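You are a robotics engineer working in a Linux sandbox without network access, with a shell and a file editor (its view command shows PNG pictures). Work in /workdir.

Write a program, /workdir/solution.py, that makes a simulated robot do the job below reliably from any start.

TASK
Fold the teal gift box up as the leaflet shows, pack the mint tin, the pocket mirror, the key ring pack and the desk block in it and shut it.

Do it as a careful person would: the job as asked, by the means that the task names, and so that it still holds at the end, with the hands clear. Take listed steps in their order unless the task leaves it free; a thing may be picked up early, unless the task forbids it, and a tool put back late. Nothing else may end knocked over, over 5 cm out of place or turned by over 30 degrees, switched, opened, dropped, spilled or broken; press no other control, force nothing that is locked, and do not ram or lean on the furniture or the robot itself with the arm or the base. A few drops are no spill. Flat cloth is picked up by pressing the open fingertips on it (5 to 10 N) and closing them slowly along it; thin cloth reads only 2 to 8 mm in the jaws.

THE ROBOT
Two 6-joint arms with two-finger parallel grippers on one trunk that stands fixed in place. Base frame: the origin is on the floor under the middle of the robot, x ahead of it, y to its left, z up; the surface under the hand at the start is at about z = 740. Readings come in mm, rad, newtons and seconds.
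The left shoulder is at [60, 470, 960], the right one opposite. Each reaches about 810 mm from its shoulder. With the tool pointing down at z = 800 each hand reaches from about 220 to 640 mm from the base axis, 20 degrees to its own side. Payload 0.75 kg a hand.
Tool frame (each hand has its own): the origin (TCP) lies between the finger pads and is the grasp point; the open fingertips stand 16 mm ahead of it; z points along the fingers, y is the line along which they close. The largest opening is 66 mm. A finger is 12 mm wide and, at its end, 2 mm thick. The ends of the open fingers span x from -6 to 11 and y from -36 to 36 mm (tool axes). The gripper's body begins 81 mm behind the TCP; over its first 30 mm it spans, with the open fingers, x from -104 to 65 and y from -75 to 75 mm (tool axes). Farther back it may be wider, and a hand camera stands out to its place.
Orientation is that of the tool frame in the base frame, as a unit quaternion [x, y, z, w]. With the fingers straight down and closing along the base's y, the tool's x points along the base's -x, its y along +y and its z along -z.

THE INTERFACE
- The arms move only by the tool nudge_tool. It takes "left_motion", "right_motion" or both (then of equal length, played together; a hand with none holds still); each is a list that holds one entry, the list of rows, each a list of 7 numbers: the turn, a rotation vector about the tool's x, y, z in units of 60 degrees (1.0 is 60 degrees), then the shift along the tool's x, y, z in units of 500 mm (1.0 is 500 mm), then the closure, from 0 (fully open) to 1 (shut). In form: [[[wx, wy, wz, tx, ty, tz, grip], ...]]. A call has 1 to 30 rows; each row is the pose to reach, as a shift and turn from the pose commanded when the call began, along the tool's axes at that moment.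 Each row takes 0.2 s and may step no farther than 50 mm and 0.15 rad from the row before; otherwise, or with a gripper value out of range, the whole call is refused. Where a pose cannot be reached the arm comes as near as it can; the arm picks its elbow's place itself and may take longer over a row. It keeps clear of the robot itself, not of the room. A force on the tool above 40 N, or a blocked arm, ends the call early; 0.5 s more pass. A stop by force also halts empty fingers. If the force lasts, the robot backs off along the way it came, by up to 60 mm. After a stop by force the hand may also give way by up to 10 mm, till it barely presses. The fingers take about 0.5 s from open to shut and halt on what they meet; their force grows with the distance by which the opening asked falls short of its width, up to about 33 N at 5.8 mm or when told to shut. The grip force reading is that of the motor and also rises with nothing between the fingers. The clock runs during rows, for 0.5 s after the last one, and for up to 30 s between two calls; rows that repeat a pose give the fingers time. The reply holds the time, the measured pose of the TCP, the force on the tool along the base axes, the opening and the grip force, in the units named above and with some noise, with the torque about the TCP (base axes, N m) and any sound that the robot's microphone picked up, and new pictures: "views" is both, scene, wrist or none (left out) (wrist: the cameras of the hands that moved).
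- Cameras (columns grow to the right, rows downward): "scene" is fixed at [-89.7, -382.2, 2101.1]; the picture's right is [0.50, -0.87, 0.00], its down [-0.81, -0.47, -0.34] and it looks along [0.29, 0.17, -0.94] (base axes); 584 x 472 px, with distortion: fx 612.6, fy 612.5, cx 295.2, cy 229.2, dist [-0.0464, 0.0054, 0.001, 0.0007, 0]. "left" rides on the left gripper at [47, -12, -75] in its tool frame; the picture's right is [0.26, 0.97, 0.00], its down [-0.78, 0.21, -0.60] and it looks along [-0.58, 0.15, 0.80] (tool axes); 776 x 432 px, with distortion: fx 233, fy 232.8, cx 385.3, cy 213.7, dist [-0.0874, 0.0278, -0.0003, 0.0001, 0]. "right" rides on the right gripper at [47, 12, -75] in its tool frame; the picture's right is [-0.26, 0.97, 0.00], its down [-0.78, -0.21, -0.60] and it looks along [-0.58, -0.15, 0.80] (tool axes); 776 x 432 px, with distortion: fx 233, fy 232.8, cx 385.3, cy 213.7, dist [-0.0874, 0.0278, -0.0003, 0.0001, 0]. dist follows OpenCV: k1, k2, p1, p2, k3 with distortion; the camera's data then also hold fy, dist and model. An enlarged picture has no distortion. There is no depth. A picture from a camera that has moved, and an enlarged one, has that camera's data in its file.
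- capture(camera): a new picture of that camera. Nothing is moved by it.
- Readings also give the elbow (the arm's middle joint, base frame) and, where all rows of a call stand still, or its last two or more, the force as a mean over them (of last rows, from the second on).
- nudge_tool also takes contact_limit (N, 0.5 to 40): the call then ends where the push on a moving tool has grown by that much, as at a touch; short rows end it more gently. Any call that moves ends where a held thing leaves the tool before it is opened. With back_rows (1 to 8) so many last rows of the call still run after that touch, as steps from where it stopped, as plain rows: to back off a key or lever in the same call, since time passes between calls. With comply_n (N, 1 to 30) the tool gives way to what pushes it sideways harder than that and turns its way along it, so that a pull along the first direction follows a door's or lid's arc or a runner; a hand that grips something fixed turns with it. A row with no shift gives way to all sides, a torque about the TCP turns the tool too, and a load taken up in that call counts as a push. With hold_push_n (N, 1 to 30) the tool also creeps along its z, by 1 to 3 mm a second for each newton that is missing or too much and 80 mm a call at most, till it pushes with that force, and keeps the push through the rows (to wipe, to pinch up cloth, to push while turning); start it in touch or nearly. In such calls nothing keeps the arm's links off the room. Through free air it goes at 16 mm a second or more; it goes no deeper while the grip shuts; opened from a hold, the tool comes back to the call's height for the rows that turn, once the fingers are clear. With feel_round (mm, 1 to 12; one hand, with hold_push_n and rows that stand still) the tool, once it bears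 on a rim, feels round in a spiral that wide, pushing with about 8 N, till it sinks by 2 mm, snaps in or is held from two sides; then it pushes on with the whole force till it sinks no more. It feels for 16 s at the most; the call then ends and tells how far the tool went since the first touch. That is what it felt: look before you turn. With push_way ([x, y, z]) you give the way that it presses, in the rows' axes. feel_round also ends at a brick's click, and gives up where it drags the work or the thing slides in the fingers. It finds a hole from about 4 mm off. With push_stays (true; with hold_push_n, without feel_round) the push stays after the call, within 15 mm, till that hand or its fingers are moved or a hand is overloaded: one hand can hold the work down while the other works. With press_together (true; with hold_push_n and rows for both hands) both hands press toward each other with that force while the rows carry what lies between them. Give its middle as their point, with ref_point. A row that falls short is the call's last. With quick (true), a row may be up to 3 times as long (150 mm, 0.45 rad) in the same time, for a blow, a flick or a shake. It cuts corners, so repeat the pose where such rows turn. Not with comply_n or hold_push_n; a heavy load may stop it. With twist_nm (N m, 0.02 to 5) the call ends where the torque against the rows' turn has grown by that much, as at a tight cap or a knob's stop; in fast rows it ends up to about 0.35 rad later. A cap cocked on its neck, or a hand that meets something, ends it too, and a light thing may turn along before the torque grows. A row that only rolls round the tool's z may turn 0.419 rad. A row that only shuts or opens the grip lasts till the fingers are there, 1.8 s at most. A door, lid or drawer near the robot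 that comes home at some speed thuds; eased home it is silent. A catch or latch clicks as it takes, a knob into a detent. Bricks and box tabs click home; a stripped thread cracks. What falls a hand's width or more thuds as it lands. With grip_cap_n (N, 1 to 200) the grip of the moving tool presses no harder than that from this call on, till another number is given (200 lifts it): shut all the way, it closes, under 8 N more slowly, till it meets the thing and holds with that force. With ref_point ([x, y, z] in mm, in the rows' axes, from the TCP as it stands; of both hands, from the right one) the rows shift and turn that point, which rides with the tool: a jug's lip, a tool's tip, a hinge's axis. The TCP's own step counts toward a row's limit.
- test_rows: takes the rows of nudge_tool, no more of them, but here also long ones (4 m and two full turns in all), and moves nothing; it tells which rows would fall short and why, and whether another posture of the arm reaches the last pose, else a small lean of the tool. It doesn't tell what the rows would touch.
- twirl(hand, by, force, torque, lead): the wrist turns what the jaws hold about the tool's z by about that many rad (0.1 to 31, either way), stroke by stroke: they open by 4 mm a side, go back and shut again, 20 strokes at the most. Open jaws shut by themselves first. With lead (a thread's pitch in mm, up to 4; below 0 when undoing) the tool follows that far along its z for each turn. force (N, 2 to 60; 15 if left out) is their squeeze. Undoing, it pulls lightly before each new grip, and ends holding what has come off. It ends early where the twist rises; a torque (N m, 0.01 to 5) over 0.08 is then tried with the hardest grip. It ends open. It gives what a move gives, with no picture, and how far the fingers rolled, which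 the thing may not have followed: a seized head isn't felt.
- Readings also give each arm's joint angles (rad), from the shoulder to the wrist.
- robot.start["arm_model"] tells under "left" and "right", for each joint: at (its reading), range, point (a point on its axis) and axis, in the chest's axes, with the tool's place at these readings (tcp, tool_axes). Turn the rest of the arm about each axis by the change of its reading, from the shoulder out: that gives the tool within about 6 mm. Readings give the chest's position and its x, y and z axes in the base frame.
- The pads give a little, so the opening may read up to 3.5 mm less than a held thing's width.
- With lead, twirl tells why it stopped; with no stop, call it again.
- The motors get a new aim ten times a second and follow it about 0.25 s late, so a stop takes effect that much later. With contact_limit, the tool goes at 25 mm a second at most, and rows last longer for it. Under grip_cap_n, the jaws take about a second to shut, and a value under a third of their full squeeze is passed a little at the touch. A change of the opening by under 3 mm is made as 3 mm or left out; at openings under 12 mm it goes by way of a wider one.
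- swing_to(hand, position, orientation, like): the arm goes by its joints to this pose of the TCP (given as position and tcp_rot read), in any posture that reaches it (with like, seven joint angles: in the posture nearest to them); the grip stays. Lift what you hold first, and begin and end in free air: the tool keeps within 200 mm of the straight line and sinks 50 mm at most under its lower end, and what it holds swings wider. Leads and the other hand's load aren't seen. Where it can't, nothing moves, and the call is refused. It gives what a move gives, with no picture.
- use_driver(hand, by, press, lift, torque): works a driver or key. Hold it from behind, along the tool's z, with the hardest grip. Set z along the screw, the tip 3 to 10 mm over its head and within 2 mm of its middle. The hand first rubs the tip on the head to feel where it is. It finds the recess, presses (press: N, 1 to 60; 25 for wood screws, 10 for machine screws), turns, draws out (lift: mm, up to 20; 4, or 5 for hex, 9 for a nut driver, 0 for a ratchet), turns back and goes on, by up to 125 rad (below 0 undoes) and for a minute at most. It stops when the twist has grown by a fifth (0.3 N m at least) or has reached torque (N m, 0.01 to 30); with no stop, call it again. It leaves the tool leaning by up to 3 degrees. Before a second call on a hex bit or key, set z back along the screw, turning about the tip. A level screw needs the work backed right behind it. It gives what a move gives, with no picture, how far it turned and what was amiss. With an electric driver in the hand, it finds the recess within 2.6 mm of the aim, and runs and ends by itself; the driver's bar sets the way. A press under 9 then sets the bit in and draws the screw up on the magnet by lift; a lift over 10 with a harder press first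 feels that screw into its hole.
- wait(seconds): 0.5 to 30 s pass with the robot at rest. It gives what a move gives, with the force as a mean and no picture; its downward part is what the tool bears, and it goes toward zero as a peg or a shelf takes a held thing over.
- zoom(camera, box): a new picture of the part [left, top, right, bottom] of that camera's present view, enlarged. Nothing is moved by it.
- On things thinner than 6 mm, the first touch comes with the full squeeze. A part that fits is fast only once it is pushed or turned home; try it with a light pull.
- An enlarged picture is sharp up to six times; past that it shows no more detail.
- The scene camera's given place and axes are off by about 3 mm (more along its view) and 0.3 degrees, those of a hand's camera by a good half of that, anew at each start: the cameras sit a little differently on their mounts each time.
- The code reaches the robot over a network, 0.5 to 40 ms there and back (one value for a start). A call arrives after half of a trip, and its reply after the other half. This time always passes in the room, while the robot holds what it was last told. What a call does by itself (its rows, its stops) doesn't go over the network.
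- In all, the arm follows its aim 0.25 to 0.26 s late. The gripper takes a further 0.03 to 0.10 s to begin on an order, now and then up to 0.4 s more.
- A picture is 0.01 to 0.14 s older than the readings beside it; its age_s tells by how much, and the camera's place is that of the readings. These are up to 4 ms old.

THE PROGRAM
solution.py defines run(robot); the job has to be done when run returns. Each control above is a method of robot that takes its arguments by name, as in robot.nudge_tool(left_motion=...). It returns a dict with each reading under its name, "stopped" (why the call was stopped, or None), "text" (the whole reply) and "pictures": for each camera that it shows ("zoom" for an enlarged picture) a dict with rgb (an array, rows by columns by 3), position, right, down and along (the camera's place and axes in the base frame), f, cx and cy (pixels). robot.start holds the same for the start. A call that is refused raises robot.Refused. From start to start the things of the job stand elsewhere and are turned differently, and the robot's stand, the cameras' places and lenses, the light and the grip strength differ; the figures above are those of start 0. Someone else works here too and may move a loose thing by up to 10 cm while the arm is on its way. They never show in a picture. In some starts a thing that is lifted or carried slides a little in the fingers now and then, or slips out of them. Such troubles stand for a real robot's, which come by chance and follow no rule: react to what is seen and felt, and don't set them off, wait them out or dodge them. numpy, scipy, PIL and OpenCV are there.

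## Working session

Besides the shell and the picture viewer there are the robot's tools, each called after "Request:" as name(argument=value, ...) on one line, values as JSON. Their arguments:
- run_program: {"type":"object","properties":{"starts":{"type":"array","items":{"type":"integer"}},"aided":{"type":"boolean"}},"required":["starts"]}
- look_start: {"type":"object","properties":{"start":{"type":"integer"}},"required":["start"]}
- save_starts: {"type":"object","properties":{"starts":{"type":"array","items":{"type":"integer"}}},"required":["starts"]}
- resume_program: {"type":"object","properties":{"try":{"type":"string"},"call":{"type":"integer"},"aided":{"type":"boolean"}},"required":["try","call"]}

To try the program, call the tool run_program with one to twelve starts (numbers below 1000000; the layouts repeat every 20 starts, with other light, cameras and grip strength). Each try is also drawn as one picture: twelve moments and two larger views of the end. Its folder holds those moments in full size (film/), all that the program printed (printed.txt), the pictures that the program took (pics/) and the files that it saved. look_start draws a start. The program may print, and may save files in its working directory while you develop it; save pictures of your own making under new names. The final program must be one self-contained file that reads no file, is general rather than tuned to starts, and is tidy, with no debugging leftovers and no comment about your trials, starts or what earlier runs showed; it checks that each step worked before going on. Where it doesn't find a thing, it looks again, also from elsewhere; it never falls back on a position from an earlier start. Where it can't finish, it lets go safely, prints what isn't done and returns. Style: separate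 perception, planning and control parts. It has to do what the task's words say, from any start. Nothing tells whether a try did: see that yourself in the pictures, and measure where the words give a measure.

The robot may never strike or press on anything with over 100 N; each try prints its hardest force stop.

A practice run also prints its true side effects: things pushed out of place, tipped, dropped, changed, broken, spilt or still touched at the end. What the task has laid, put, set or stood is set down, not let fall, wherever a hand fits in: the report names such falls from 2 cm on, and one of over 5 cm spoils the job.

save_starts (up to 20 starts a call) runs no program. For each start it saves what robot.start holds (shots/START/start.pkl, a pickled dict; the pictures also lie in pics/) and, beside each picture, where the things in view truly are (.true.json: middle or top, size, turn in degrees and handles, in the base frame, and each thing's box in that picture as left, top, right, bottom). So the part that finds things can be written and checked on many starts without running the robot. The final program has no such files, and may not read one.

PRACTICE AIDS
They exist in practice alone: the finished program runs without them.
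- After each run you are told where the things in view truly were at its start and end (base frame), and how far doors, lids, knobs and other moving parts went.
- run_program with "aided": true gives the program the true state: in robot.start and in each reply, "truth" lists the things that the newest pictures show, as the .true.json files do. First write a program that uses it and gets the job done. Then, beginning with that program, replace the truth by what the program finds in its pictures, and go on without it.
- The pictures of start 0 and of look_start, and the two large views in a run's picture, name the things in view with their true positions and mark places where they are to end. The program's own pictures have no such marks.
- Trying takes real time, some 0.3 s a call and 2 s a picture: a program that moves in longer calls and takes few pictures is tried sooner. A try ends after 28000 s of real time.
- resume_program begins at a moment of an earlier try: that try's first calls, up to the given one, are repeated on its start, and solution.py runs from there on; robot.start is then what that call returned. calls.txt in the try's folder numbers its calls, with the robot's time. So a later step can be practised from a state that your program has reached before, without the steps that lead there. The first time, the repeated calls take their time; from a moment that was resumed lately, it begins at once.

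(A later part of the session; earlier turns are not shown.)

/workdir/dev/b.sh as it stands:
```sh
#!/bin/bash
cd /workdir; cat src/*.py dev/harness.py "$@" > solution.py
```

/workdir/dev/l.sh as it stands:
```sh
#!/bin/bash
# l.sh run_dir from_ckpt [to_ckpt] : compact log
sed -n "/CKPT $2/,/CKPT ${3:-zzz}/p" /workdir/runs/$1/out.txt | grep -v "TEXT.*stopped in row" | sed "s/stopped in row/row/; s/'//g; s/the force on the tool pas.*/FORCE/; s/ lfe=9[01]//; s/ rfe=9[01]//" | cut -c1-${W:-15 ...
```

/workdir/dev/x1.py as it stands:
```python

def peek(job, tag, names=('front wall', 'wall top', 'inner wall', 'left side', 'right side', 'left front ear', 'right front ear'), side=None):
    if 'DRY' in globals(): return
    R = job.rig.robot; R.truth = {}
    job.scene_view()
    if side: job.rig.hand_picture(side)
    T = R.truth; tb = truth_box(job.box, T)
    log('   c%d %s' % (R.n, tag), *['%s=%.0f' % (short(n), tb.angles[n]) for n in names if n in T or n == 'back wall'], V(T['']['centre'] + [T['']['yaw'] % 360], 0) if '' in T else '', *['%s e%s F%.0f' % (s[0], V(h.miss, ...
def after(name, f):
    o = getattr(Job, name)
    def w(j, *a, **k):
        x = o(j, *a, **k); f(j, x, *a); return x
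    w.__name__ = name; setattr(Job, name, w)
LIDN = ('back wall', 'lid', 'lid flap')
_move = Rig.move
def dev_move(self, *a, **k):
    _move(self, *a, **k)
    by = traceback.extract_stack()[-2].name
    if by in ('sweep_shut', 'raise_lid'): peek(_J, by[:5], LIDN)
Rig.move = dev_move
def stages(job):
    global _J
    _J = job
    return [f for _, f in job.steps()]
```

```bash
cd /workdir && ls runs | tail -8 && wc -l src/*.py && W=200 dev/l.sh 063_start15 raise_back | tail -60
```

```text
060_start13
060_start15
060_start17
060_start3
060_start7
061_start15
062_start15
063_start15
   97 src/10_geometry.py
  108 src/20_box.py
  318 src/30_perception.py
  147 src/35_items.py
  564 src/40_planning.py
  302 src/50_control.py
  670 src/60_job.py
 2206 total
CKPT raise_back call 591 t 1257 wall 392 cpu 14
t1261 c594 l [327 -125 191] e[1.4 -2.1 0.1] z2.3 [181, 345] bw=48 l=42
   packed? pock 0.03 [-48 16] true [-108 -153 12]   packed? desk 0.10 [55 37] true [-5 -171 12]   packed? mint 0.11 [-55 -58] true [-19 -250 12]   packed? key  0.12 [52 -51] true [-120 -234 12]
  c600 survey pock 0.53 [-2 2 9] desk 0.41 [0 0 3] mint 0.59 [1 0 1] key  0.51 [1 0 -3]
  c602 near pock 0.64 [1 2 9]
t1294 c614 l [327 -125 191] e[1.3 -2.1 0.1] z2.0 [179, 344] bw=49 l=42
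   packed? pock 0.72 [-34 23] true [-33 26 11]   packed? desk 0.09 [55 36] true [-5 -171 12]   packed? mint 0.13 [-38 -62] true [-19 -250 12]   packed? key  0.11 [50 -58] true [-120 -234 12]
  c616 near desk 0.59 [1 1 1]
t1319 c628 l [327 -125 191] e[1.4 -2.3 0.1] z2.2 [180, 344] bw=49 l=42
   packed? pock 0.71 [-34 23] true [-33 26 11]   packed? desk 0.46 [39 27] true [39 28 11]   packed? mint 0.15 [-55 -57] true [-19 -250 12]   packed? key  0.18 [35 -31] true [-120 -234 12]
  c630 near mint 0.60 [0 1 -1]
t1345 c642 l [326 -125 191] e[1.2 -2.3 0.2] z1.8 [183, 346] bw=48 l=42
   packed? pock 0.73 [-33 23] true [-33 26 11]   packed? desk 0.39 [39 27] true [39 28 11]   packed? mint 0.53 [-39 -47] true [-40 -44 11]   packed? key  0.14 [54 -40] true [-121 -236 12]
  c644 near key  0.61 [-3 1 -1]
t1372 c656 l [327 -125 191] e[1.4 -2.1 0.1] z1.9 [175, 352] bw=49 l=42
   packed? pock 0.69 [-34 23] true [-33 26 11]   packed? desk 0.38 [39 27] true [39 28 11]   packed? mint 0.53 [-39 -46] true [-40 -44 11]   packed? key  0.42 [37 -48] true [37 -41 11]
CKPT pack call 656 t 1372 wall 633 cpu 31
t1376 c659 l [327 -125 191] e[1.4 -2.1 0.1] z2.1 [176, 353] bw=48 l=42
   c662 sweep bw=49 l=42 [325 -123 741 191] l e[3 3 -0] F2 r e[-1 -1 -3] F0
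   c665 sweep bw=49 l=42 [326 -124 741 191] l e[-0 2 -0] F2 r e[-1 -1 -3] F-1
   c668 sweep bw=49 l=42 [326 -125 741 191] l e[-0 1 -1] F1 r e[-0 0 0] F-3
   c670 sweep bw=84 l=52 [326 -128 741 191] l e[-0 -3 2] F0 r e[-2 2 -1] F-2
   c672 sweep bw=91 l=62 lf=78 [326 -129 741 191] l e[-0 -3 2] F1 r e[-4 0 -2] F-2
   c674 sweep bw=91 l=72 lf=78 [326 -128 741 191] l e[-2 -2 0] F0 r e[-4 -2 -4] F1
   c676 sweep bw=90 l=73 lf=99 [326 -128 741 191] l e[-1 2 -3] F2 r e[-4 -1 -4] F1
   c678 sweep bw=90 l=82 lf=95 [326 -128 741 191] l e[-2 -0 -3] F2 r e[-3 -1 -4] F2
   c680 sweep bw=90 l=82 lf=95 [326 -128 741 191] l e[0 0 -2] F2 r e[-3 -1 -4] F1
   c682 sweep bw=91 l=87 lf=93 [326 -128 741 191] l e[0 -0 -2] F1 r e[-3 -1 -2] F3
   c684 sweep bw=89 l=93 lf=87 [325 -128 741 191] l e[0 -1 -3] F2 r e[-4 -4 -8] F9
   c687 sweep bw=88 l=93 lf=87 [325 -128 741 191] l e[0 -1 -3] F2 r e[-2 -1 -2] F-3
   c690 sweep bw=88 l=93 lf=87 [325 -128 741 191] l e[-0 -0 -0] F-3 r e[-2 0 -0] F-0
t1433 c694 l [327 -130 191] e[1.2 -2.3 0.4] z3.2 [119, 231] bw=89 l=93 lf=78(87!)
CKPT shut call 696 t 1440 wall 856 cpu 37
DONE
end wall 856
```

```bash
cd /workdir && cat src/60_job.py
```

```text
# ============================================================================
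# The job
# ============================================================================

class GiveUp(Exception):
    """A step could not be done."""


def attempts(count, complaint):
    yield from range(count)
    raise GiveUp(complaint)


# Where the box has to stand (x, y, yaw) so that the hands reach each part of the work.
FAR_SIDE = table_pose(340, -218, 178)
NEAR_SIDE = table_pose(388, -218, 174)
EARS = table_pose(370, -212, 180)
INNER_WALL = table_pose(338, -238, 180)
FRONT_WALL = table_pose(330, -205, 180)
LOCKING = table_pose(355, -140, 180)
FAR_WING = table_pose(385, -140, 168)
NEAR_WING = table_pose(405, -140, 180)
PACKING = table_pose(328, -124, 190)

LOCKED = {'front wall': 90.0, 'wall top': 88.0, 'inner wall': 92.0, 'left side': 88.0,
          'right side': 88.0, 'left front ear': 90.0, 'right front ear': 90.0}
DOUBLED = {**LOCKED, 'wall top': 60.0, 'inner wall': 120.0}
LID_SETTINGS = [{'back wall': float(wall), 'lid': float(lid)} for wall in range(0, 91, 6)
                for lid in range(0, 97, 6) if 0.2 * wall - 4 < lid < 2.5 * wall + 13]


class Job:
    def __init__(self, robot):
        self.rig = Rig(robot)
        self.hands = self.rig.hands
        self.scene = View(robot.start['pictures']['scene'], camera_pose(robot.start['pictures']['scene']))
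        self.scene_error = np.eye(4)
        self.box = Box(table_pose(350, -170, 175))
        self.setback = np.zeros(3)
        self.settled = {}

    def steps(self):
        return [('finding the blank', self.find_blank),
                ('folding the far side', self.fold_far_side),
                ('folding the near side', self.fold_near_side),
                ('folding the ears', self.fold_ears),
                ('raising the front wall', self.raise_front),
                ('locking the front wall', self.lock_front),
                ('creasing the wings and the flap', self.crease_lid_flaps),
                ('raising the back wall', self.raise_back),
                ('packing the items', self.pack),
                ('shutting the lid', self.shut)]

    # ---- seeing ----

    def scene_view(self, searches=(), margin=50):
        """The scene camera's picture, enlarged about the box."""
        corners = np.vstack([apply(frames[name], panel.outline) for name, panel in PANELS.items()
                             for frames in sample_settings(self.box, searches)])
        pixels = self.scene.pixels(np.vstack([corners + margin * way for way in (X, -X, Y, -Y)]))
        size = np.array(self.scene.evidence.shape[::-1], float)
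        low, high = np.clip([pixels.min(0), pixels.max(0)], 0, size)
        half = size / 2 * max(((high - low) / size).max(), 0.2)
        middle = np.clip((low + high) / 2, half, size - half)
        picture = self.rig.scene_picture([*(middle - half), *(middle + half)])
        return View(picture, self.scene_error @ camera_pose(picture))

    def hand_view(self, side):
        picture, mount = self.rig.hand_picture(side)
        hand = self.hands[side]
        return View(picture, hand.tool @ mount @ hand.mount, (1.5, 0.4))

    def look(self, side, *searches):
        """Find the box and its folds, as they lie to the given hand; return that hand's view."""
        views = [self.hand_view(side), self.scene_view(searches)]
        fit = track(self.box, views, searches)
        if fit.matches[0] < 15 or fit.matches[1] < 80:
            self.search(self.scene_view(margin=600), 70, searches)
            raise Stopped('the box is not where it was')
        error = views[0].eye @ inv(fit.eyes[0])
        below = np.r_[self.hands[side].tool[:2, 3], TABLE]
        level = shifted(about(below, turn(UP, heading(error[:3, 0]))), (apply(error, below) - below) * [1, 1, 0])
        self.box = Box(level @ fit.box.frame, {**fit.box.angles, **self.settled})
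        return views[0]

    def search(self, view, least, searches=()):
        """Look for the box all over the table; tell whether so many points of it were seen."""
        guess = Box(locate(self.box, [view], searches, reach=280, swing=60), self.box.angles)
        fit = track(guess, [view], searches)
        if fit.matches[0] >= least:
            self.box.frame = fit.box.frame
        return fit.matches[0] >= least

    # ---- moving ----

    def choose(self, side, options, steps_of):
        """Of several ways to do a thing, the reachable one that turns the wrist least."""
        hand, best = self.hands[side], None
        for option in options:
            steps = steps_of(option)
            joints, cost = hand.chain.posture(steps[0].tool), 0.0
            for step in steps:
                if joints is not None:
                    joints = hand.chain.inverse(step.tool, joints)
                if joints is not None:
                    cost = max(cost, abs(joints[5]) + 0.3 * abs(joints[5] - hand.aim[5]))
            if joints is not None and (best is None or cost < best[0]):
                best = cost, option
        if best is None:
            raise Stopped(f'the {side} hand cannot reach its work')
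        return best[1]

    def withdraw(self, side):
        """Let go after a stop and rise clear of the work."""
        hand = self.hands[side]
        start = hand.tool
        if start[2, 3] < TABLE + 85:
            opening = MAX_OPENING if hand.width > 1 else 0
            for step in (Step(shifted(start, 5 * UP), opening, rows=6),
                         Step(shifted(start, 45 * UP - 45 * start[:3, 2]))):
                with contextlib.suppress(Stopped):
                    self.rig.move(**{side: [step]})
        self.rig.anchor(side)

    @contextlib.contextmanager
    def guard(self, *sides):
        """If a motion is stopped, take these hands off the work and go on after the block."""
        try:
            yield
        except Stopped:
            for side in sides:
                self.withdraw(side)

    def park(self, side):
        if gap(self.hands[side].tool, parking_pose(side))[0] > 40:
            self.rig.travel(side, parking_pose(side))

    def hold_down(self, side, hold):
        hold.point += self.rig.touch(side, [hold.above()] + hold.touch())
        self.rig.move(**{side: [hold.press(rows=2)]})
        return hold

    def stands_at(self, station, leeway=16):
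        shift, swing = gap(self.box.frame, station)
        return shift < leeway and swing < leeway / 220

    def bring_to(self, station, leeway=16):
        if self.stands_at(station, leeway):
            return
        too_far = norm((self.box.crease('left side')[0] - SHOULDERS['right'])[:2]) > 580
        if self.box.angles['left side'] < 70:
            self.drag(station)
        elif self.box.lid_angle > 25:
            self.carry('left', 'front wall', station)
        elif too_far and self.box.angles['right side'] > 70:
            self.carry('right', 'right side', station)
        else:
            self.carry('right', 'left side', station)
        self.box.frame = station

    def drag(self, goal):
        """Press both ends of the blank and slide it to a pose."""
        plans = {'left': Slide('left', self.box.frame, goal, (0, -172)),
                 'right': Slide('right', self.box.frame, goal, (-65, 178))}
        for side, plan in plans.items():
            self.rig.travel(side, plan.above().tool, 0)
        self.rig.move(**{side: plan.touch() for side, plan in plans.items()})
        before = {side: self.hands[side].tool for side in plans}
        self.rig.move(pace=18, **{side: plan.draw() for side, plan in plans.items()})
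        for side, plan in plans.items():
            plan.make_up((self.hands[side].tool - before[side])[:3, 3])
        self.rig.move(pace=18, **{side: plan.finish() for side, plan in plans.items()})
        self.park('left')

    def carry(self, side, wall, goal):
        """Shift and turn the box by a standing wall."""
        def plan_for(sign):
            return Carry(self.box, wall, goal, sign)

        sign = self.choose(side, (1, -1), lambda sign: plan_for(sign).take() + plan_for(sign).draw())
        self.rig.travel(side, Carry.over(plan_for(sign).grasp), 44, height=90)
        self.look(side)
        plan = plan_for(sign)
        self.rig.move(**{side: [Step(plan.over(plan.grasp))] + plan.take()}, grip_cap_n=20)
        self.rig.move(**{side: plan.draw()}, pace=16)
        self.rig.move(**{side: plan.leave()})

    # ---- the blank ----

    def find_blank(self):
        """Find the flat blank, and learn from it how far off the arms' readings are."""
        view = self.scene
        for _ in attempts(3, 'the blank is not found'):
            if self.search(view, 150):
                break
            for side in self.hands:
                self.park(side)
            view = self.scene_view(margin=600)
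        sightings = []
        for side, other in (('right', 'left'), ('left', 'right')):
            self.park(other)
            self.learn_arm(side, sightings)
        self.setback = Y * np.clip(self.box.frame[1, 3] + 235, -20, 0)

    def clear_of_tray(self, station):
        """Where the blank lay far to the right, the tray may stand close by."""
        return shifted(station, self.setback)

    def learn_arm(self, side, sightings):
        hand, seen = self.hands[side], 0
        for _ in attempts(2, f'the {side} camera does not see the blank'):
            for goal in calibration_poses(side, self.box):
                with self.guard(side):
                    self.rig.travel(side, goal, MAX_OPENING, height=0)
                    seen += self.add_sighting(hand, sightings)
            if seen >= 4:
                return

    def add_sighting(self, hand, sightings):
        self.box = track(self.box, [self.scene_view()], []).box
        picture, mount = self.rig.hand_picture(hand.side)
        found = sight_blank(self.box, View(picture, hand.tool @ mount @ hand.mount, (15, 4)))
        if found is None:
            return False
        sightings.append(Sighting(hand.side, hand.joints, mount, inv(self.scene_error) @ found[0], found[1]))
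        chains = {side: arm.chain for side, arm in self.hands.items()}
        arms, scene_error = calibrate(chains, sightings, self.box.point(0, 90))
        for side, arm in self.hands.items():
            arm.offsets, arm.mount = arms[side]
        self.box.frame = scene_error @ inv(self.scene_error) @ self.box.frame
        self.scene_error = scene_error
        return True

    # ---- flaps ----

    def fold_flap(self, names, goal, station, searches, along=0.0, roll=48):
        """Fold a flap up from the table stroke by stroke, until it stays at the goal angle."""
        def stroke_for(sign):
            return FlapStroke(self.box, names, along, sign)

        deepest, creased = overfold(goal + 7), False
        for attempt in attempts(14, f'the {names[-1]} does not come up'):
            with self.guard('right', 'left'):
                self.bring_to(station)
                sign = self.choose('right', (1, -1), lambda sign: [
                    stroke_for(sign).step(2, part, CARD) for part in (0, 25, roll)])
                self.rig.travel('right', stroke_for(sign).above(75).tool, MAX_OPENING, height=90)
                self.look('right', *searches if attempt else ())
                stroke = stroke_for(sign)
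                if stroke.angle >= goal:
                    return
                if not self.stands_at(station, 24):
                    continue
                if stroke.angle < 22:
                    creased |= self.pry(stroke, creased)
                elif stroke.angle < 68:
                    self.pinch_and_roll(stroke, roll, 6 * (len(names) - 1))
                    roll = min(roll + 4, 48)
                else:
                    self.fold_over(stroke, deepest)
                    deepest = min(deepest + 4, 168)

    def approach_flap(self, stroke):
        self.rig.move(right=[stroke.above(60), stroke.above(6), stroke.above(6)])
        self.rig.trim('right')
        stroke.origin += self.rig.touch('right', stroke.touch())

    def pry(self, stroke, creased):
        """Lift a flap by its edge, gently while it has no crease; tell whether it has one now."""
        self.approach_flap(stroke)
        self.rig.move(right=stroke.take_edge() + stroke.lift(stroke.LEVEL, 3, 2), grip_cap_n=10)
        stroke.press -= max(norm(self.hands['right'].force) - 27, 0)
        if creased:
            stages = (3, 20, 3, 17, 0), (20, 47, 2, 20, 6)
        else:
            stages = (3, 10, 1.5, 17, 3), (10, 17, 1, 18, 3), (17, 47, 1.2, 19, 6)
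        for start, end, per_row, squeeze, pause in stages:
            self.rig.move(right=stroke.lift(start, end, per_row), pace=45, grip_cap_n=squeeze)
            if stroke.angle < 10 and self.hands['right'].squeeze < 3:
                break
            if pause:
                self.rig.wait(pause)
        self.rig.move(right=stroke.let_down(end), pace=45)
        return end > 17

    def pinch_and_roll(self, stroke, roll, slack):
        self.approach_flap(stroke)
        self.rig.move(right=stroke.pinch(22), grip_cap_n=200)
        self.rig.move(right=stroke.roll_over(roll), pace=45)
        self.rig.wait(8)
        self.rig.move(right=stroke.roll_back(roll, springback(90 + roll) - 88 - slack), pace=45)

    def fold_over(self, stroke, angle):
        self.rig.move(right=[stroke.astride(70), stroke.astride(56, rows=2)])
        self.rig.trim('right')
        stroke.origin += self.rig.touch('right', [stroke.astride(5), stroke.astride(0, 15, rows=4)])
        self.rig.move(right=stroke.fold_over(angle), pace=45, grip_cap_n=200)
        self.rig.wait(8)
        self.rig.move(right=stroke.come_back(angle), pace=45)

    def fold_side(self, hand, station, along):
        ears = [{f'{hand} {end} ear': float(angle) for end in ('front', 'back')} for angle in range(-50, 3, 2)]
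        self.fold_flap([hand + ' side'], 86, station, [angles_of(hand + ' side', 0, 104), ears], along)

    def fold_far_side(self):
        self.fold_side('left', self.clear_of_tray(FAR_SIDE), 0)

    def fold_near_side(self):
        self.fold_side('right', self.clear_of_tray(NEAR_SIDE), -65)

    def fold_ears(self):
        for name, goal in (('right front ear', 79), ('left front ear', 79),
                           ('left back ear', 62), ('right back ear', 62)):
            self.fold_ear(name, goal)

    def fold_ear(self, name, goal):
        def stroke_for(sign):
            return EarStroke(self.box, name, sign)

        strokes = 0
        for _ in attempts(9, f'the {name} does not fold in'):
            with self.guard('right'):
                self.bring_to(self.clear_of_tray(EARS))
                sign = self.choose('right', (1, -1), lambda sign: stroke_for(sign).swing_in())
                stroke = stroke_for(sign)
                self.rig.travel('right', stroke.step(stroke.start, 75).tool, MAX_OPENING, height=90)
                self.look('right', angles_of(name, -60, 110))
                if self.box.angles[name] >= goal - 5 * max(strokes - 2, 0):
< truncated lines 331-340 >
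...# ---- the front wall ----

    def look_at_front(self, side):
        """Once the front wall is up, the inner wall may have been rolled over, or even locked."""
        angles = self.box.angles
        if angles['front wall'] < 30:
            shapes = [(wall, angles['wall top'], angles['inner wall']) for wall in range(0, 64, 3)]
        else:
            shapes = [(wall, top, inner) for wall in range(36, 67, 3)
                      for top, inner in ((11, 56), (15, 72), (35, 74))] + [(90, 84, 95)]
        self.look(side, [dict(zip(('front wall', 'wall top', 'inner wall'), shape)) for shape in shapes],
                  angles_of('left side', 72, 96), angles_of('right side', 72, 96))

    def get_under_front(self, station, along):
        """Hold the base with the right hand and bring the left one down before the front wall."""
        self.bring_to(station)
        self.rig.travel('right', hold_from_behind(self.box).above().tool, 0, height=90)
        self.look_at_front('right')
        hold = self.hold_down('right', hold_from_behind(self.box))
        self.rig.travel('left', FrontWall(self.box, along).entry(90).tool, MAX_OPENING)
        self.look_at_front('left')
        plan = FrontWall(self.box, along)
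        self.rig.move(left=[plan.entry(70), plan.entry(8), plan.entry(8)], grip_cap_n=200)
        self.rig.trim('left')
        return hold, plan

    def work_front(self, hold, steps, **options):
        """The left hand works while the right one braces the base against it."""
        braces = [hold.press(-0.5 * step.wrench[:3] * [1, 1, 0]) for step in steps]
        self.rig.move(left=steps, right=braces, **options)

    def raise_front(self):
        """Crease the inner wall, then the front wall, so that both stay part way up."""
        search = [{'wall top': 0.15 * angle, 'inner wall': 0.85 * angle} for angle in range(0, 111, 2)]
        self.fold_flap(['wall top', 'inner wall'], 58, INNER_WALL, [search], roll=34)
        for _ in attempts(4, 'the front wall does not come up'):
            with self.guard('left', 'right'):
                hold, plan = self.get_under_front(FRONT_WALL, 0)
                self.work_front(hold, plan.scoop() + plan.raise_wall())
                self.rig.wait(6)
                self.work_front(hold, plan.lower_wall())
                self.rig.move(right=hold.leave())
                self.look_at_front('left')
            self.park('left')
            if self.box.angles['front wall'] > 30:
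                return

    def lock_front(self):
        """Roll the inner wall over the ears and press its tabs home."""
        for _ in attempts(6, 'the tabs of the front wall do not click'):
            with self.guard('right', 'left'):
                self.double_front()
            if self.check_front() > 82:
                self.settled = LOCKED
                self.box.angles.update(LOCKED)
                return

    def check_front(self):
        with self.guard('left'):
            self.rig.travel('left', FrontWall(self.box, 70).overhead().tool, MAX_OPENING)
            self.look_at_front('left')
        self.park('left')
        return self.box.angles['front wall']

    def double_front(self):
        hold, plan = self.get_under_front(LOCKING, 70)
        self.work_front(hold, plan.scoop() + plan.raise_wall() + plan.bend_in())
        self.rig.trim('left')
        self.work_front(hold, plan.roll_over())
        self.work_front(hold, plan.squeeze(20))
        self.rig.wait(6)
        height = 18
        if self.hands['left'].width < 12:
            self.rig.move(left=plan.squeeze(20), grip_cap_n=12)
            self.rig.move(right=hold.leave())
            height = self.press_tabs(plan)
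            hold = hold_from_behind(self.box)
            self.rig.travel('right', hold.above().tool, height=110)
            self.hold_down('right', hold)
        self.rig.move(left=plan.leave(height))
        self.rig.move(right=hold.leave())

    def press_tabs(self, plan):
        """The left hand pinches both walls at one end; the right one presses the other end down.

        Returns the height at which the left fingertips end.
        """
        def ridge(force, **details):
            return press_ridge(self.box, aside, force, **details)

        right, aside, height = self.hands['right'], 0.0, 18
        self.box.angles.update(DOUBLED)
        self.rig.travel('right', ridge(0, height=44).tool, 0, height=110)
        self.look('right')
        for _ in range(4):
            self.rig.move(right=[ridge(0, height=8)] * 2)
            self.rig.trim('right')
            for forces in ((14, 14), (24, 32, 38, 38)):
                self.rig.move(right=[ridge(force) for force in forces])
                if right.miss[2] < -8:
                    break
            else:
                height = self.slide_down(plan)
                break
            aside -= 3 * np.sign(right.miss @ self.box.direction(Y))
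            self.rig.move(right=[Step(shifted(right.tool, (10 - right.miss[2]) * UP), rows=5)])
        self.rig.move(right=[ridge(0, height=6, rows=5), ridge(0, height=44)])
        return height

    def slide_down(self, plan):
        clicks = self.rig.clicks
        for height, force, pause in ((15, 20, 0), (9, 28, 4), (7, 32, 8)):
            self.rig.move(left=plan.squeeze(height, force))
            if pause and self.rig.clicks == clicks:
                self.rig.wait(pause)
            if self.rig.clicks > clicks:
                break
        return height + self.hands['left'].miss[2]

    # ---- the back wall and the lid ----

    def crease_lid_flaps(self):
        """The wings must stand square to enter the box; the flap stays wider, so that it grips."""
        for name, goal, station, along in (('left lid wing', 88, FAR_WING, 36),
                                           ('right lid wing', 88, NEAR_WING, -28),
                                           ('lid flap', 72, NEAR_WING, -12)):
            self.fold_flap([name], goal, station, [angles_of(name, 0, 108)], along)

    def gauge_lid(self):
        """Read the angles of the back wall and the lid from the scene camera alone."""
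        fit = track(self.box, [self.scene_view([LID_SETTINGS])], [LID_SETTINGS])
        self.box.angles.update({name: fit.box.angles[name] for name in LID_SETTINGS[0]})

    def overlook(self, *searches):
        self.rig.travel('left', overlooking_pose(self.box), MAX_OPENING)
        return self.look('left', *searches)

    def raise_back(self):
        """With the left hand on the base: clear the back ears out of the way, then raise the back wall."""
        for attempt in attempts(6, 'the back wall does not come up'):
            with self.guard('right', 'left'):
                self.bring_to(PACKING, 30 if attempt else 16)
                if not attempt:
                    self.park('right')
                self.overlook(*[LID_SETTINGS] if attempt else ())
                if self.box.angles['back wall'] > 34:
                    return
                hold = hold_from_front(self.box)
                self.rig.travel('left', hold.above().tool, 0)
                self.hold_down('left', hold)
                if self.box.lid_angle < 13:
                    for name in ('right back ear', 'left back ear'):
                        self.push_ear(name)
                    self.lift_lid()
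                if self.box.lid_angle < 36:
                    self.raise_lid()
                self.push_back_wall()
                self.rig.move(left=hold.leave())

    def push_ear(self, name):
        for pushes in range(3):
            sign = self.choose('right', (1, -1), lambda sign: EarPush(self.box, name, sign).push())
            plan = EarPush(self.box, name, sign)
            self.rig.travel('right', plan.step(min(plan.start, 50), 70).tool, 0, height=90)
            self.look('right', angles_of(name, 30, 116))
            if self.box.angles[name] > 88 or pushes == 2:
                return
            plan = EarPush(self.box, name, sign)
            self.rig.move(right=[plan.step(plan.start, 70)] + plan.push())
            self.rig.trim('right')
            self.rig.wait(5)
            self.rig.move(right=plan.leave())

    def lift_lid(self):
        sign = self.choose('right', (1, -1), lambda sign: LidLift(self.box, sign).up())
        self.rig.travel('right', Carry.over(LidLift(self.box, sign).flap.grasp), 44, height=90)
        self.look('right')
        plan = LidLift(self.box, sign)
        self.rig.move(right=[Step(Carry.over(plan.flap.grasp))] + plan.flap.take(), grip_cap_n=20)
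        self.rig.move(right=plan.up())
        self.rig.wait(5)
        self.rig.move(right=plan.down())
        self.gauge_lid()
        if self.box.lid_angle < 13:
            raise Stopped('the lid has sunk back')

    @contextlib.contextmanager
    def behind_lid(self):
        """However the work on the lid ends, the right hand then backs away from it."""
        try:
            yield
        finally:
            self.rig.move(right=[Step(away_from_lid(self.box, self.hands['right'].aimed_tool))], pace=22)

    def reachable_sweep(self, sweep_for, end):
        sign = self.choose('right', (1, -1), lambda sign: sweep_for(self.box, sign).sweep(
            self.box.lid_angle, end, stride=10))
        return sweep_for(self.box, sign)

    def raise_lid(self):
        plan = self.reachable_sweep(raising_sweep, 98)
        start = plan.enter()[0].tool
        self.rig.travel('right', shifted(start, -65 * start[:3, 2]), 0, height=180)
        with self.behind_lid():
            self.rig.move(right=plan.enter() + plan.sweep(plan.first, 98))
            self.rig.wait(7)
            self.rig.move(right=plan.sweep(98, 46, 3, stride=8) + [plan.at(42, 30)])
        self.gauge_lid()
        if self.box.lid_angle < 33:
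            raise Stopped('the lid has sunk back')

    def push_back_wall(self):
        sign = self.choose('right', (1, -1), lambda sign: BackWallPush(self.box, sign).push())
        plan = BackWallPush(self.box, sign)
        self.rig.travel('right', plan.entry(120).tool, 0)
        with self.behind_lid():
            self.rig.move(right=plan.push())
            self.rig.wait(10)
            self.rig.move(right=plan.ease_off())

    # ---- packing ----

    def pack(self):
        sights, surveys = {}, 0
        for _ in attempts(14, 'not all of the items are in the box'):
            with self.guard('left'):
                self.bring_to(PACKING, 40)
                inside = self.overlook(LID_SETTINGS)
                missing = [name for name in ITEMS if not self.is_packed(name, inside)]
                if not missing:
                    return
                if missing[0] not in sights:
                    sights = find_items([inside] + self.survey(wide=surveys > 0), (400, 90), 290)
                    surveys += 1
                self.transfer(missing[0], sights.pop(missing[0]))

    def survey(self, wide):
        views = []
        for goal in survey_poses(wide):
            self.rig.travel('left', goal, MAX_OPENING)
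            views.append(self.hand_view('left'))
        return views

    def is_packed(self, name, view):
        sight = item_candidates([view], name, self.box.point(*ITEMS[name].slot), 14, 1.0)[0]
        return sight.score > FAINTLY_SEEN

    def transfer(self, name, sight):
        def plan_for(way):
            return Transfer(self.box, name, sight, *way)

        def key_steps(way):
            plan = plan_for(way)
            return [plan.hover()] + plan.take()[:1]

        left, item = self.hands['left'], ITEMS[name]
        lean = 28 if item.slot[1] > 0 else 16
        way = self.choose('left', [(spin, lean) for spin in range(0, 360, item.spin)], key_steps)
        self.rig.travel('left', plan_for(way).hover().tool, MAX_OPENING, height=100)
        sight = find_item_near(self.hand_view('left'), name, sight)
        if sight.score < CLEARLY_SEEN:
            raise Stopped(f'the {name} is not where it was')
        plan = plan_for(way)
        self.rig.move(left=plan.descend())
        self.rig.trim('left')
        self.rig.move(left=plan.take(), grip_cap_n=9)
        if abs(left.width - item.width + 1) > 5:
            raise Stopped(f'the {name} is not in the fingers')
        self.rig.move(left=plan.lift(), loaded=True)
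        self.rig.travel('left', plan.before_slot().tool, height=0, loaded=True)
        self.rig.move(left=plan.lower(), loaded=True)
        self.rig.trim('left')
        self.rig.move(left=plan.set_down())
        self.rig.move(left=plan.leave())

    # ---- shutting ----

    def shut(self):
        for _ in attempts(6, 'the lid does not stay shut'):
            with self.guard('left', 'right'):
                self.bring_to(PACKING, 40)
                self.overlook(LID_SETTINGS)
                if self.box.lid_angle > 174:
                    break
                self.sweep_shut()
                self.rig.wait(5)
        for side in self.hands:
            self.park(side)

    def sweep_shut(self):
        front = FrontWall(self.box)
        self.rig.travel('left', front.backstop(70, 8).tool, 0)
        self.rig.move(left=[front.backstop(0, 8)] * 2)
        self.rig.trim('left')
        self.rig.move(left=[front.backstop()] * 2)
        lid = self.reachable_sweep(shutting_sweep, 180)
        self.rig.travel('right', away_from_lid(self.box, lid.enter()[0].tool), 0)
        with self.behind_lid():
            self.rig.move(right=lid.enter(), pace=22)
            for start, end in ((lid.first, 135), (135, 153), (153, 163)):
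                if end > lid.first:
                    steps = lid.sweep(max(start, lid.first), end, stride=2.5)
                    self.rig.move(right=steps, left=[
                        front.backstop(force=step.wrench[:3] @ front.outward) for step in steps])
            self.rig.move(left=front.tuck())
            self.rig.move(right=[lid.at(168, rows=3), lid.at(172, rows=3)], left=front.guide_down())
            self.rig.move(left=front.back_to_wall())
            self.rig.move(right=lid.sweep(172, 178))
            self.rig.move(right=[lid.at(180, 0, force, rows=4) for force in (10, 10, 24, 24)])
            self.rig.wait(3)
            self.rig.move(right=[lid.at(180, 3, 0, rows=4), lid.at(180, 20, 0, rows=4), lid.at(180, 60, 0)])
        self.rig.move(left=[front.backstop(0, 8), front.backstop(80, 8)])

    def let_go(self):
        for side in self.hands:
            with contextlib.suppress(Stopped, self.rig.robot.Refused):
                self.withdraw(side)
                self.park(side)


def run(robot):
    job = Job(robot)
    steps = job.steps()
    for number, (_, step) in enumerate(steps):
        try:
            step()
        except (GiveUp, Stopped, robot.Refused) as reason:
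            job.let_go()
            print(f'Stopped: {reason}. Not done:', ', '.join(name for name, _ in steps[number:]))
            return
    print('The box is folded, packed and shut.')
```

```bash
cd /workdir && dev/b.sh dev/x1.py && timeout 550 python3 dev/dry.py 0 2>&1 | tail -15; sed -n 328,342p src/60_job.py
```

```text
0 sim 908 ['\n', 'DONE\n']
                self.rig.travel('right', stroke.step(stroke.start, 75).tool, MAX_OPENING, height=90)
                self.look('right', angles_of(name, -60, 110))
                if self.box.angles[name] >= goal - 5 * max(strokes - 2, 0):
                    return
                stroke = stroke_for(sign)
                self.rig.move(right=[stroke.step(stroke.start, 65)] * 2)
                self.rig.move(right=stroke.swing_in(), grip_cap_n=15)
                self.rig.wait(4)
                self.rig.move(right=stroke.swing_back())
                self.box.angles[name] = springback(stroke.end)
                strokes += 1

    # ---- the front wall ----

    def look_at_front(self, side):
```

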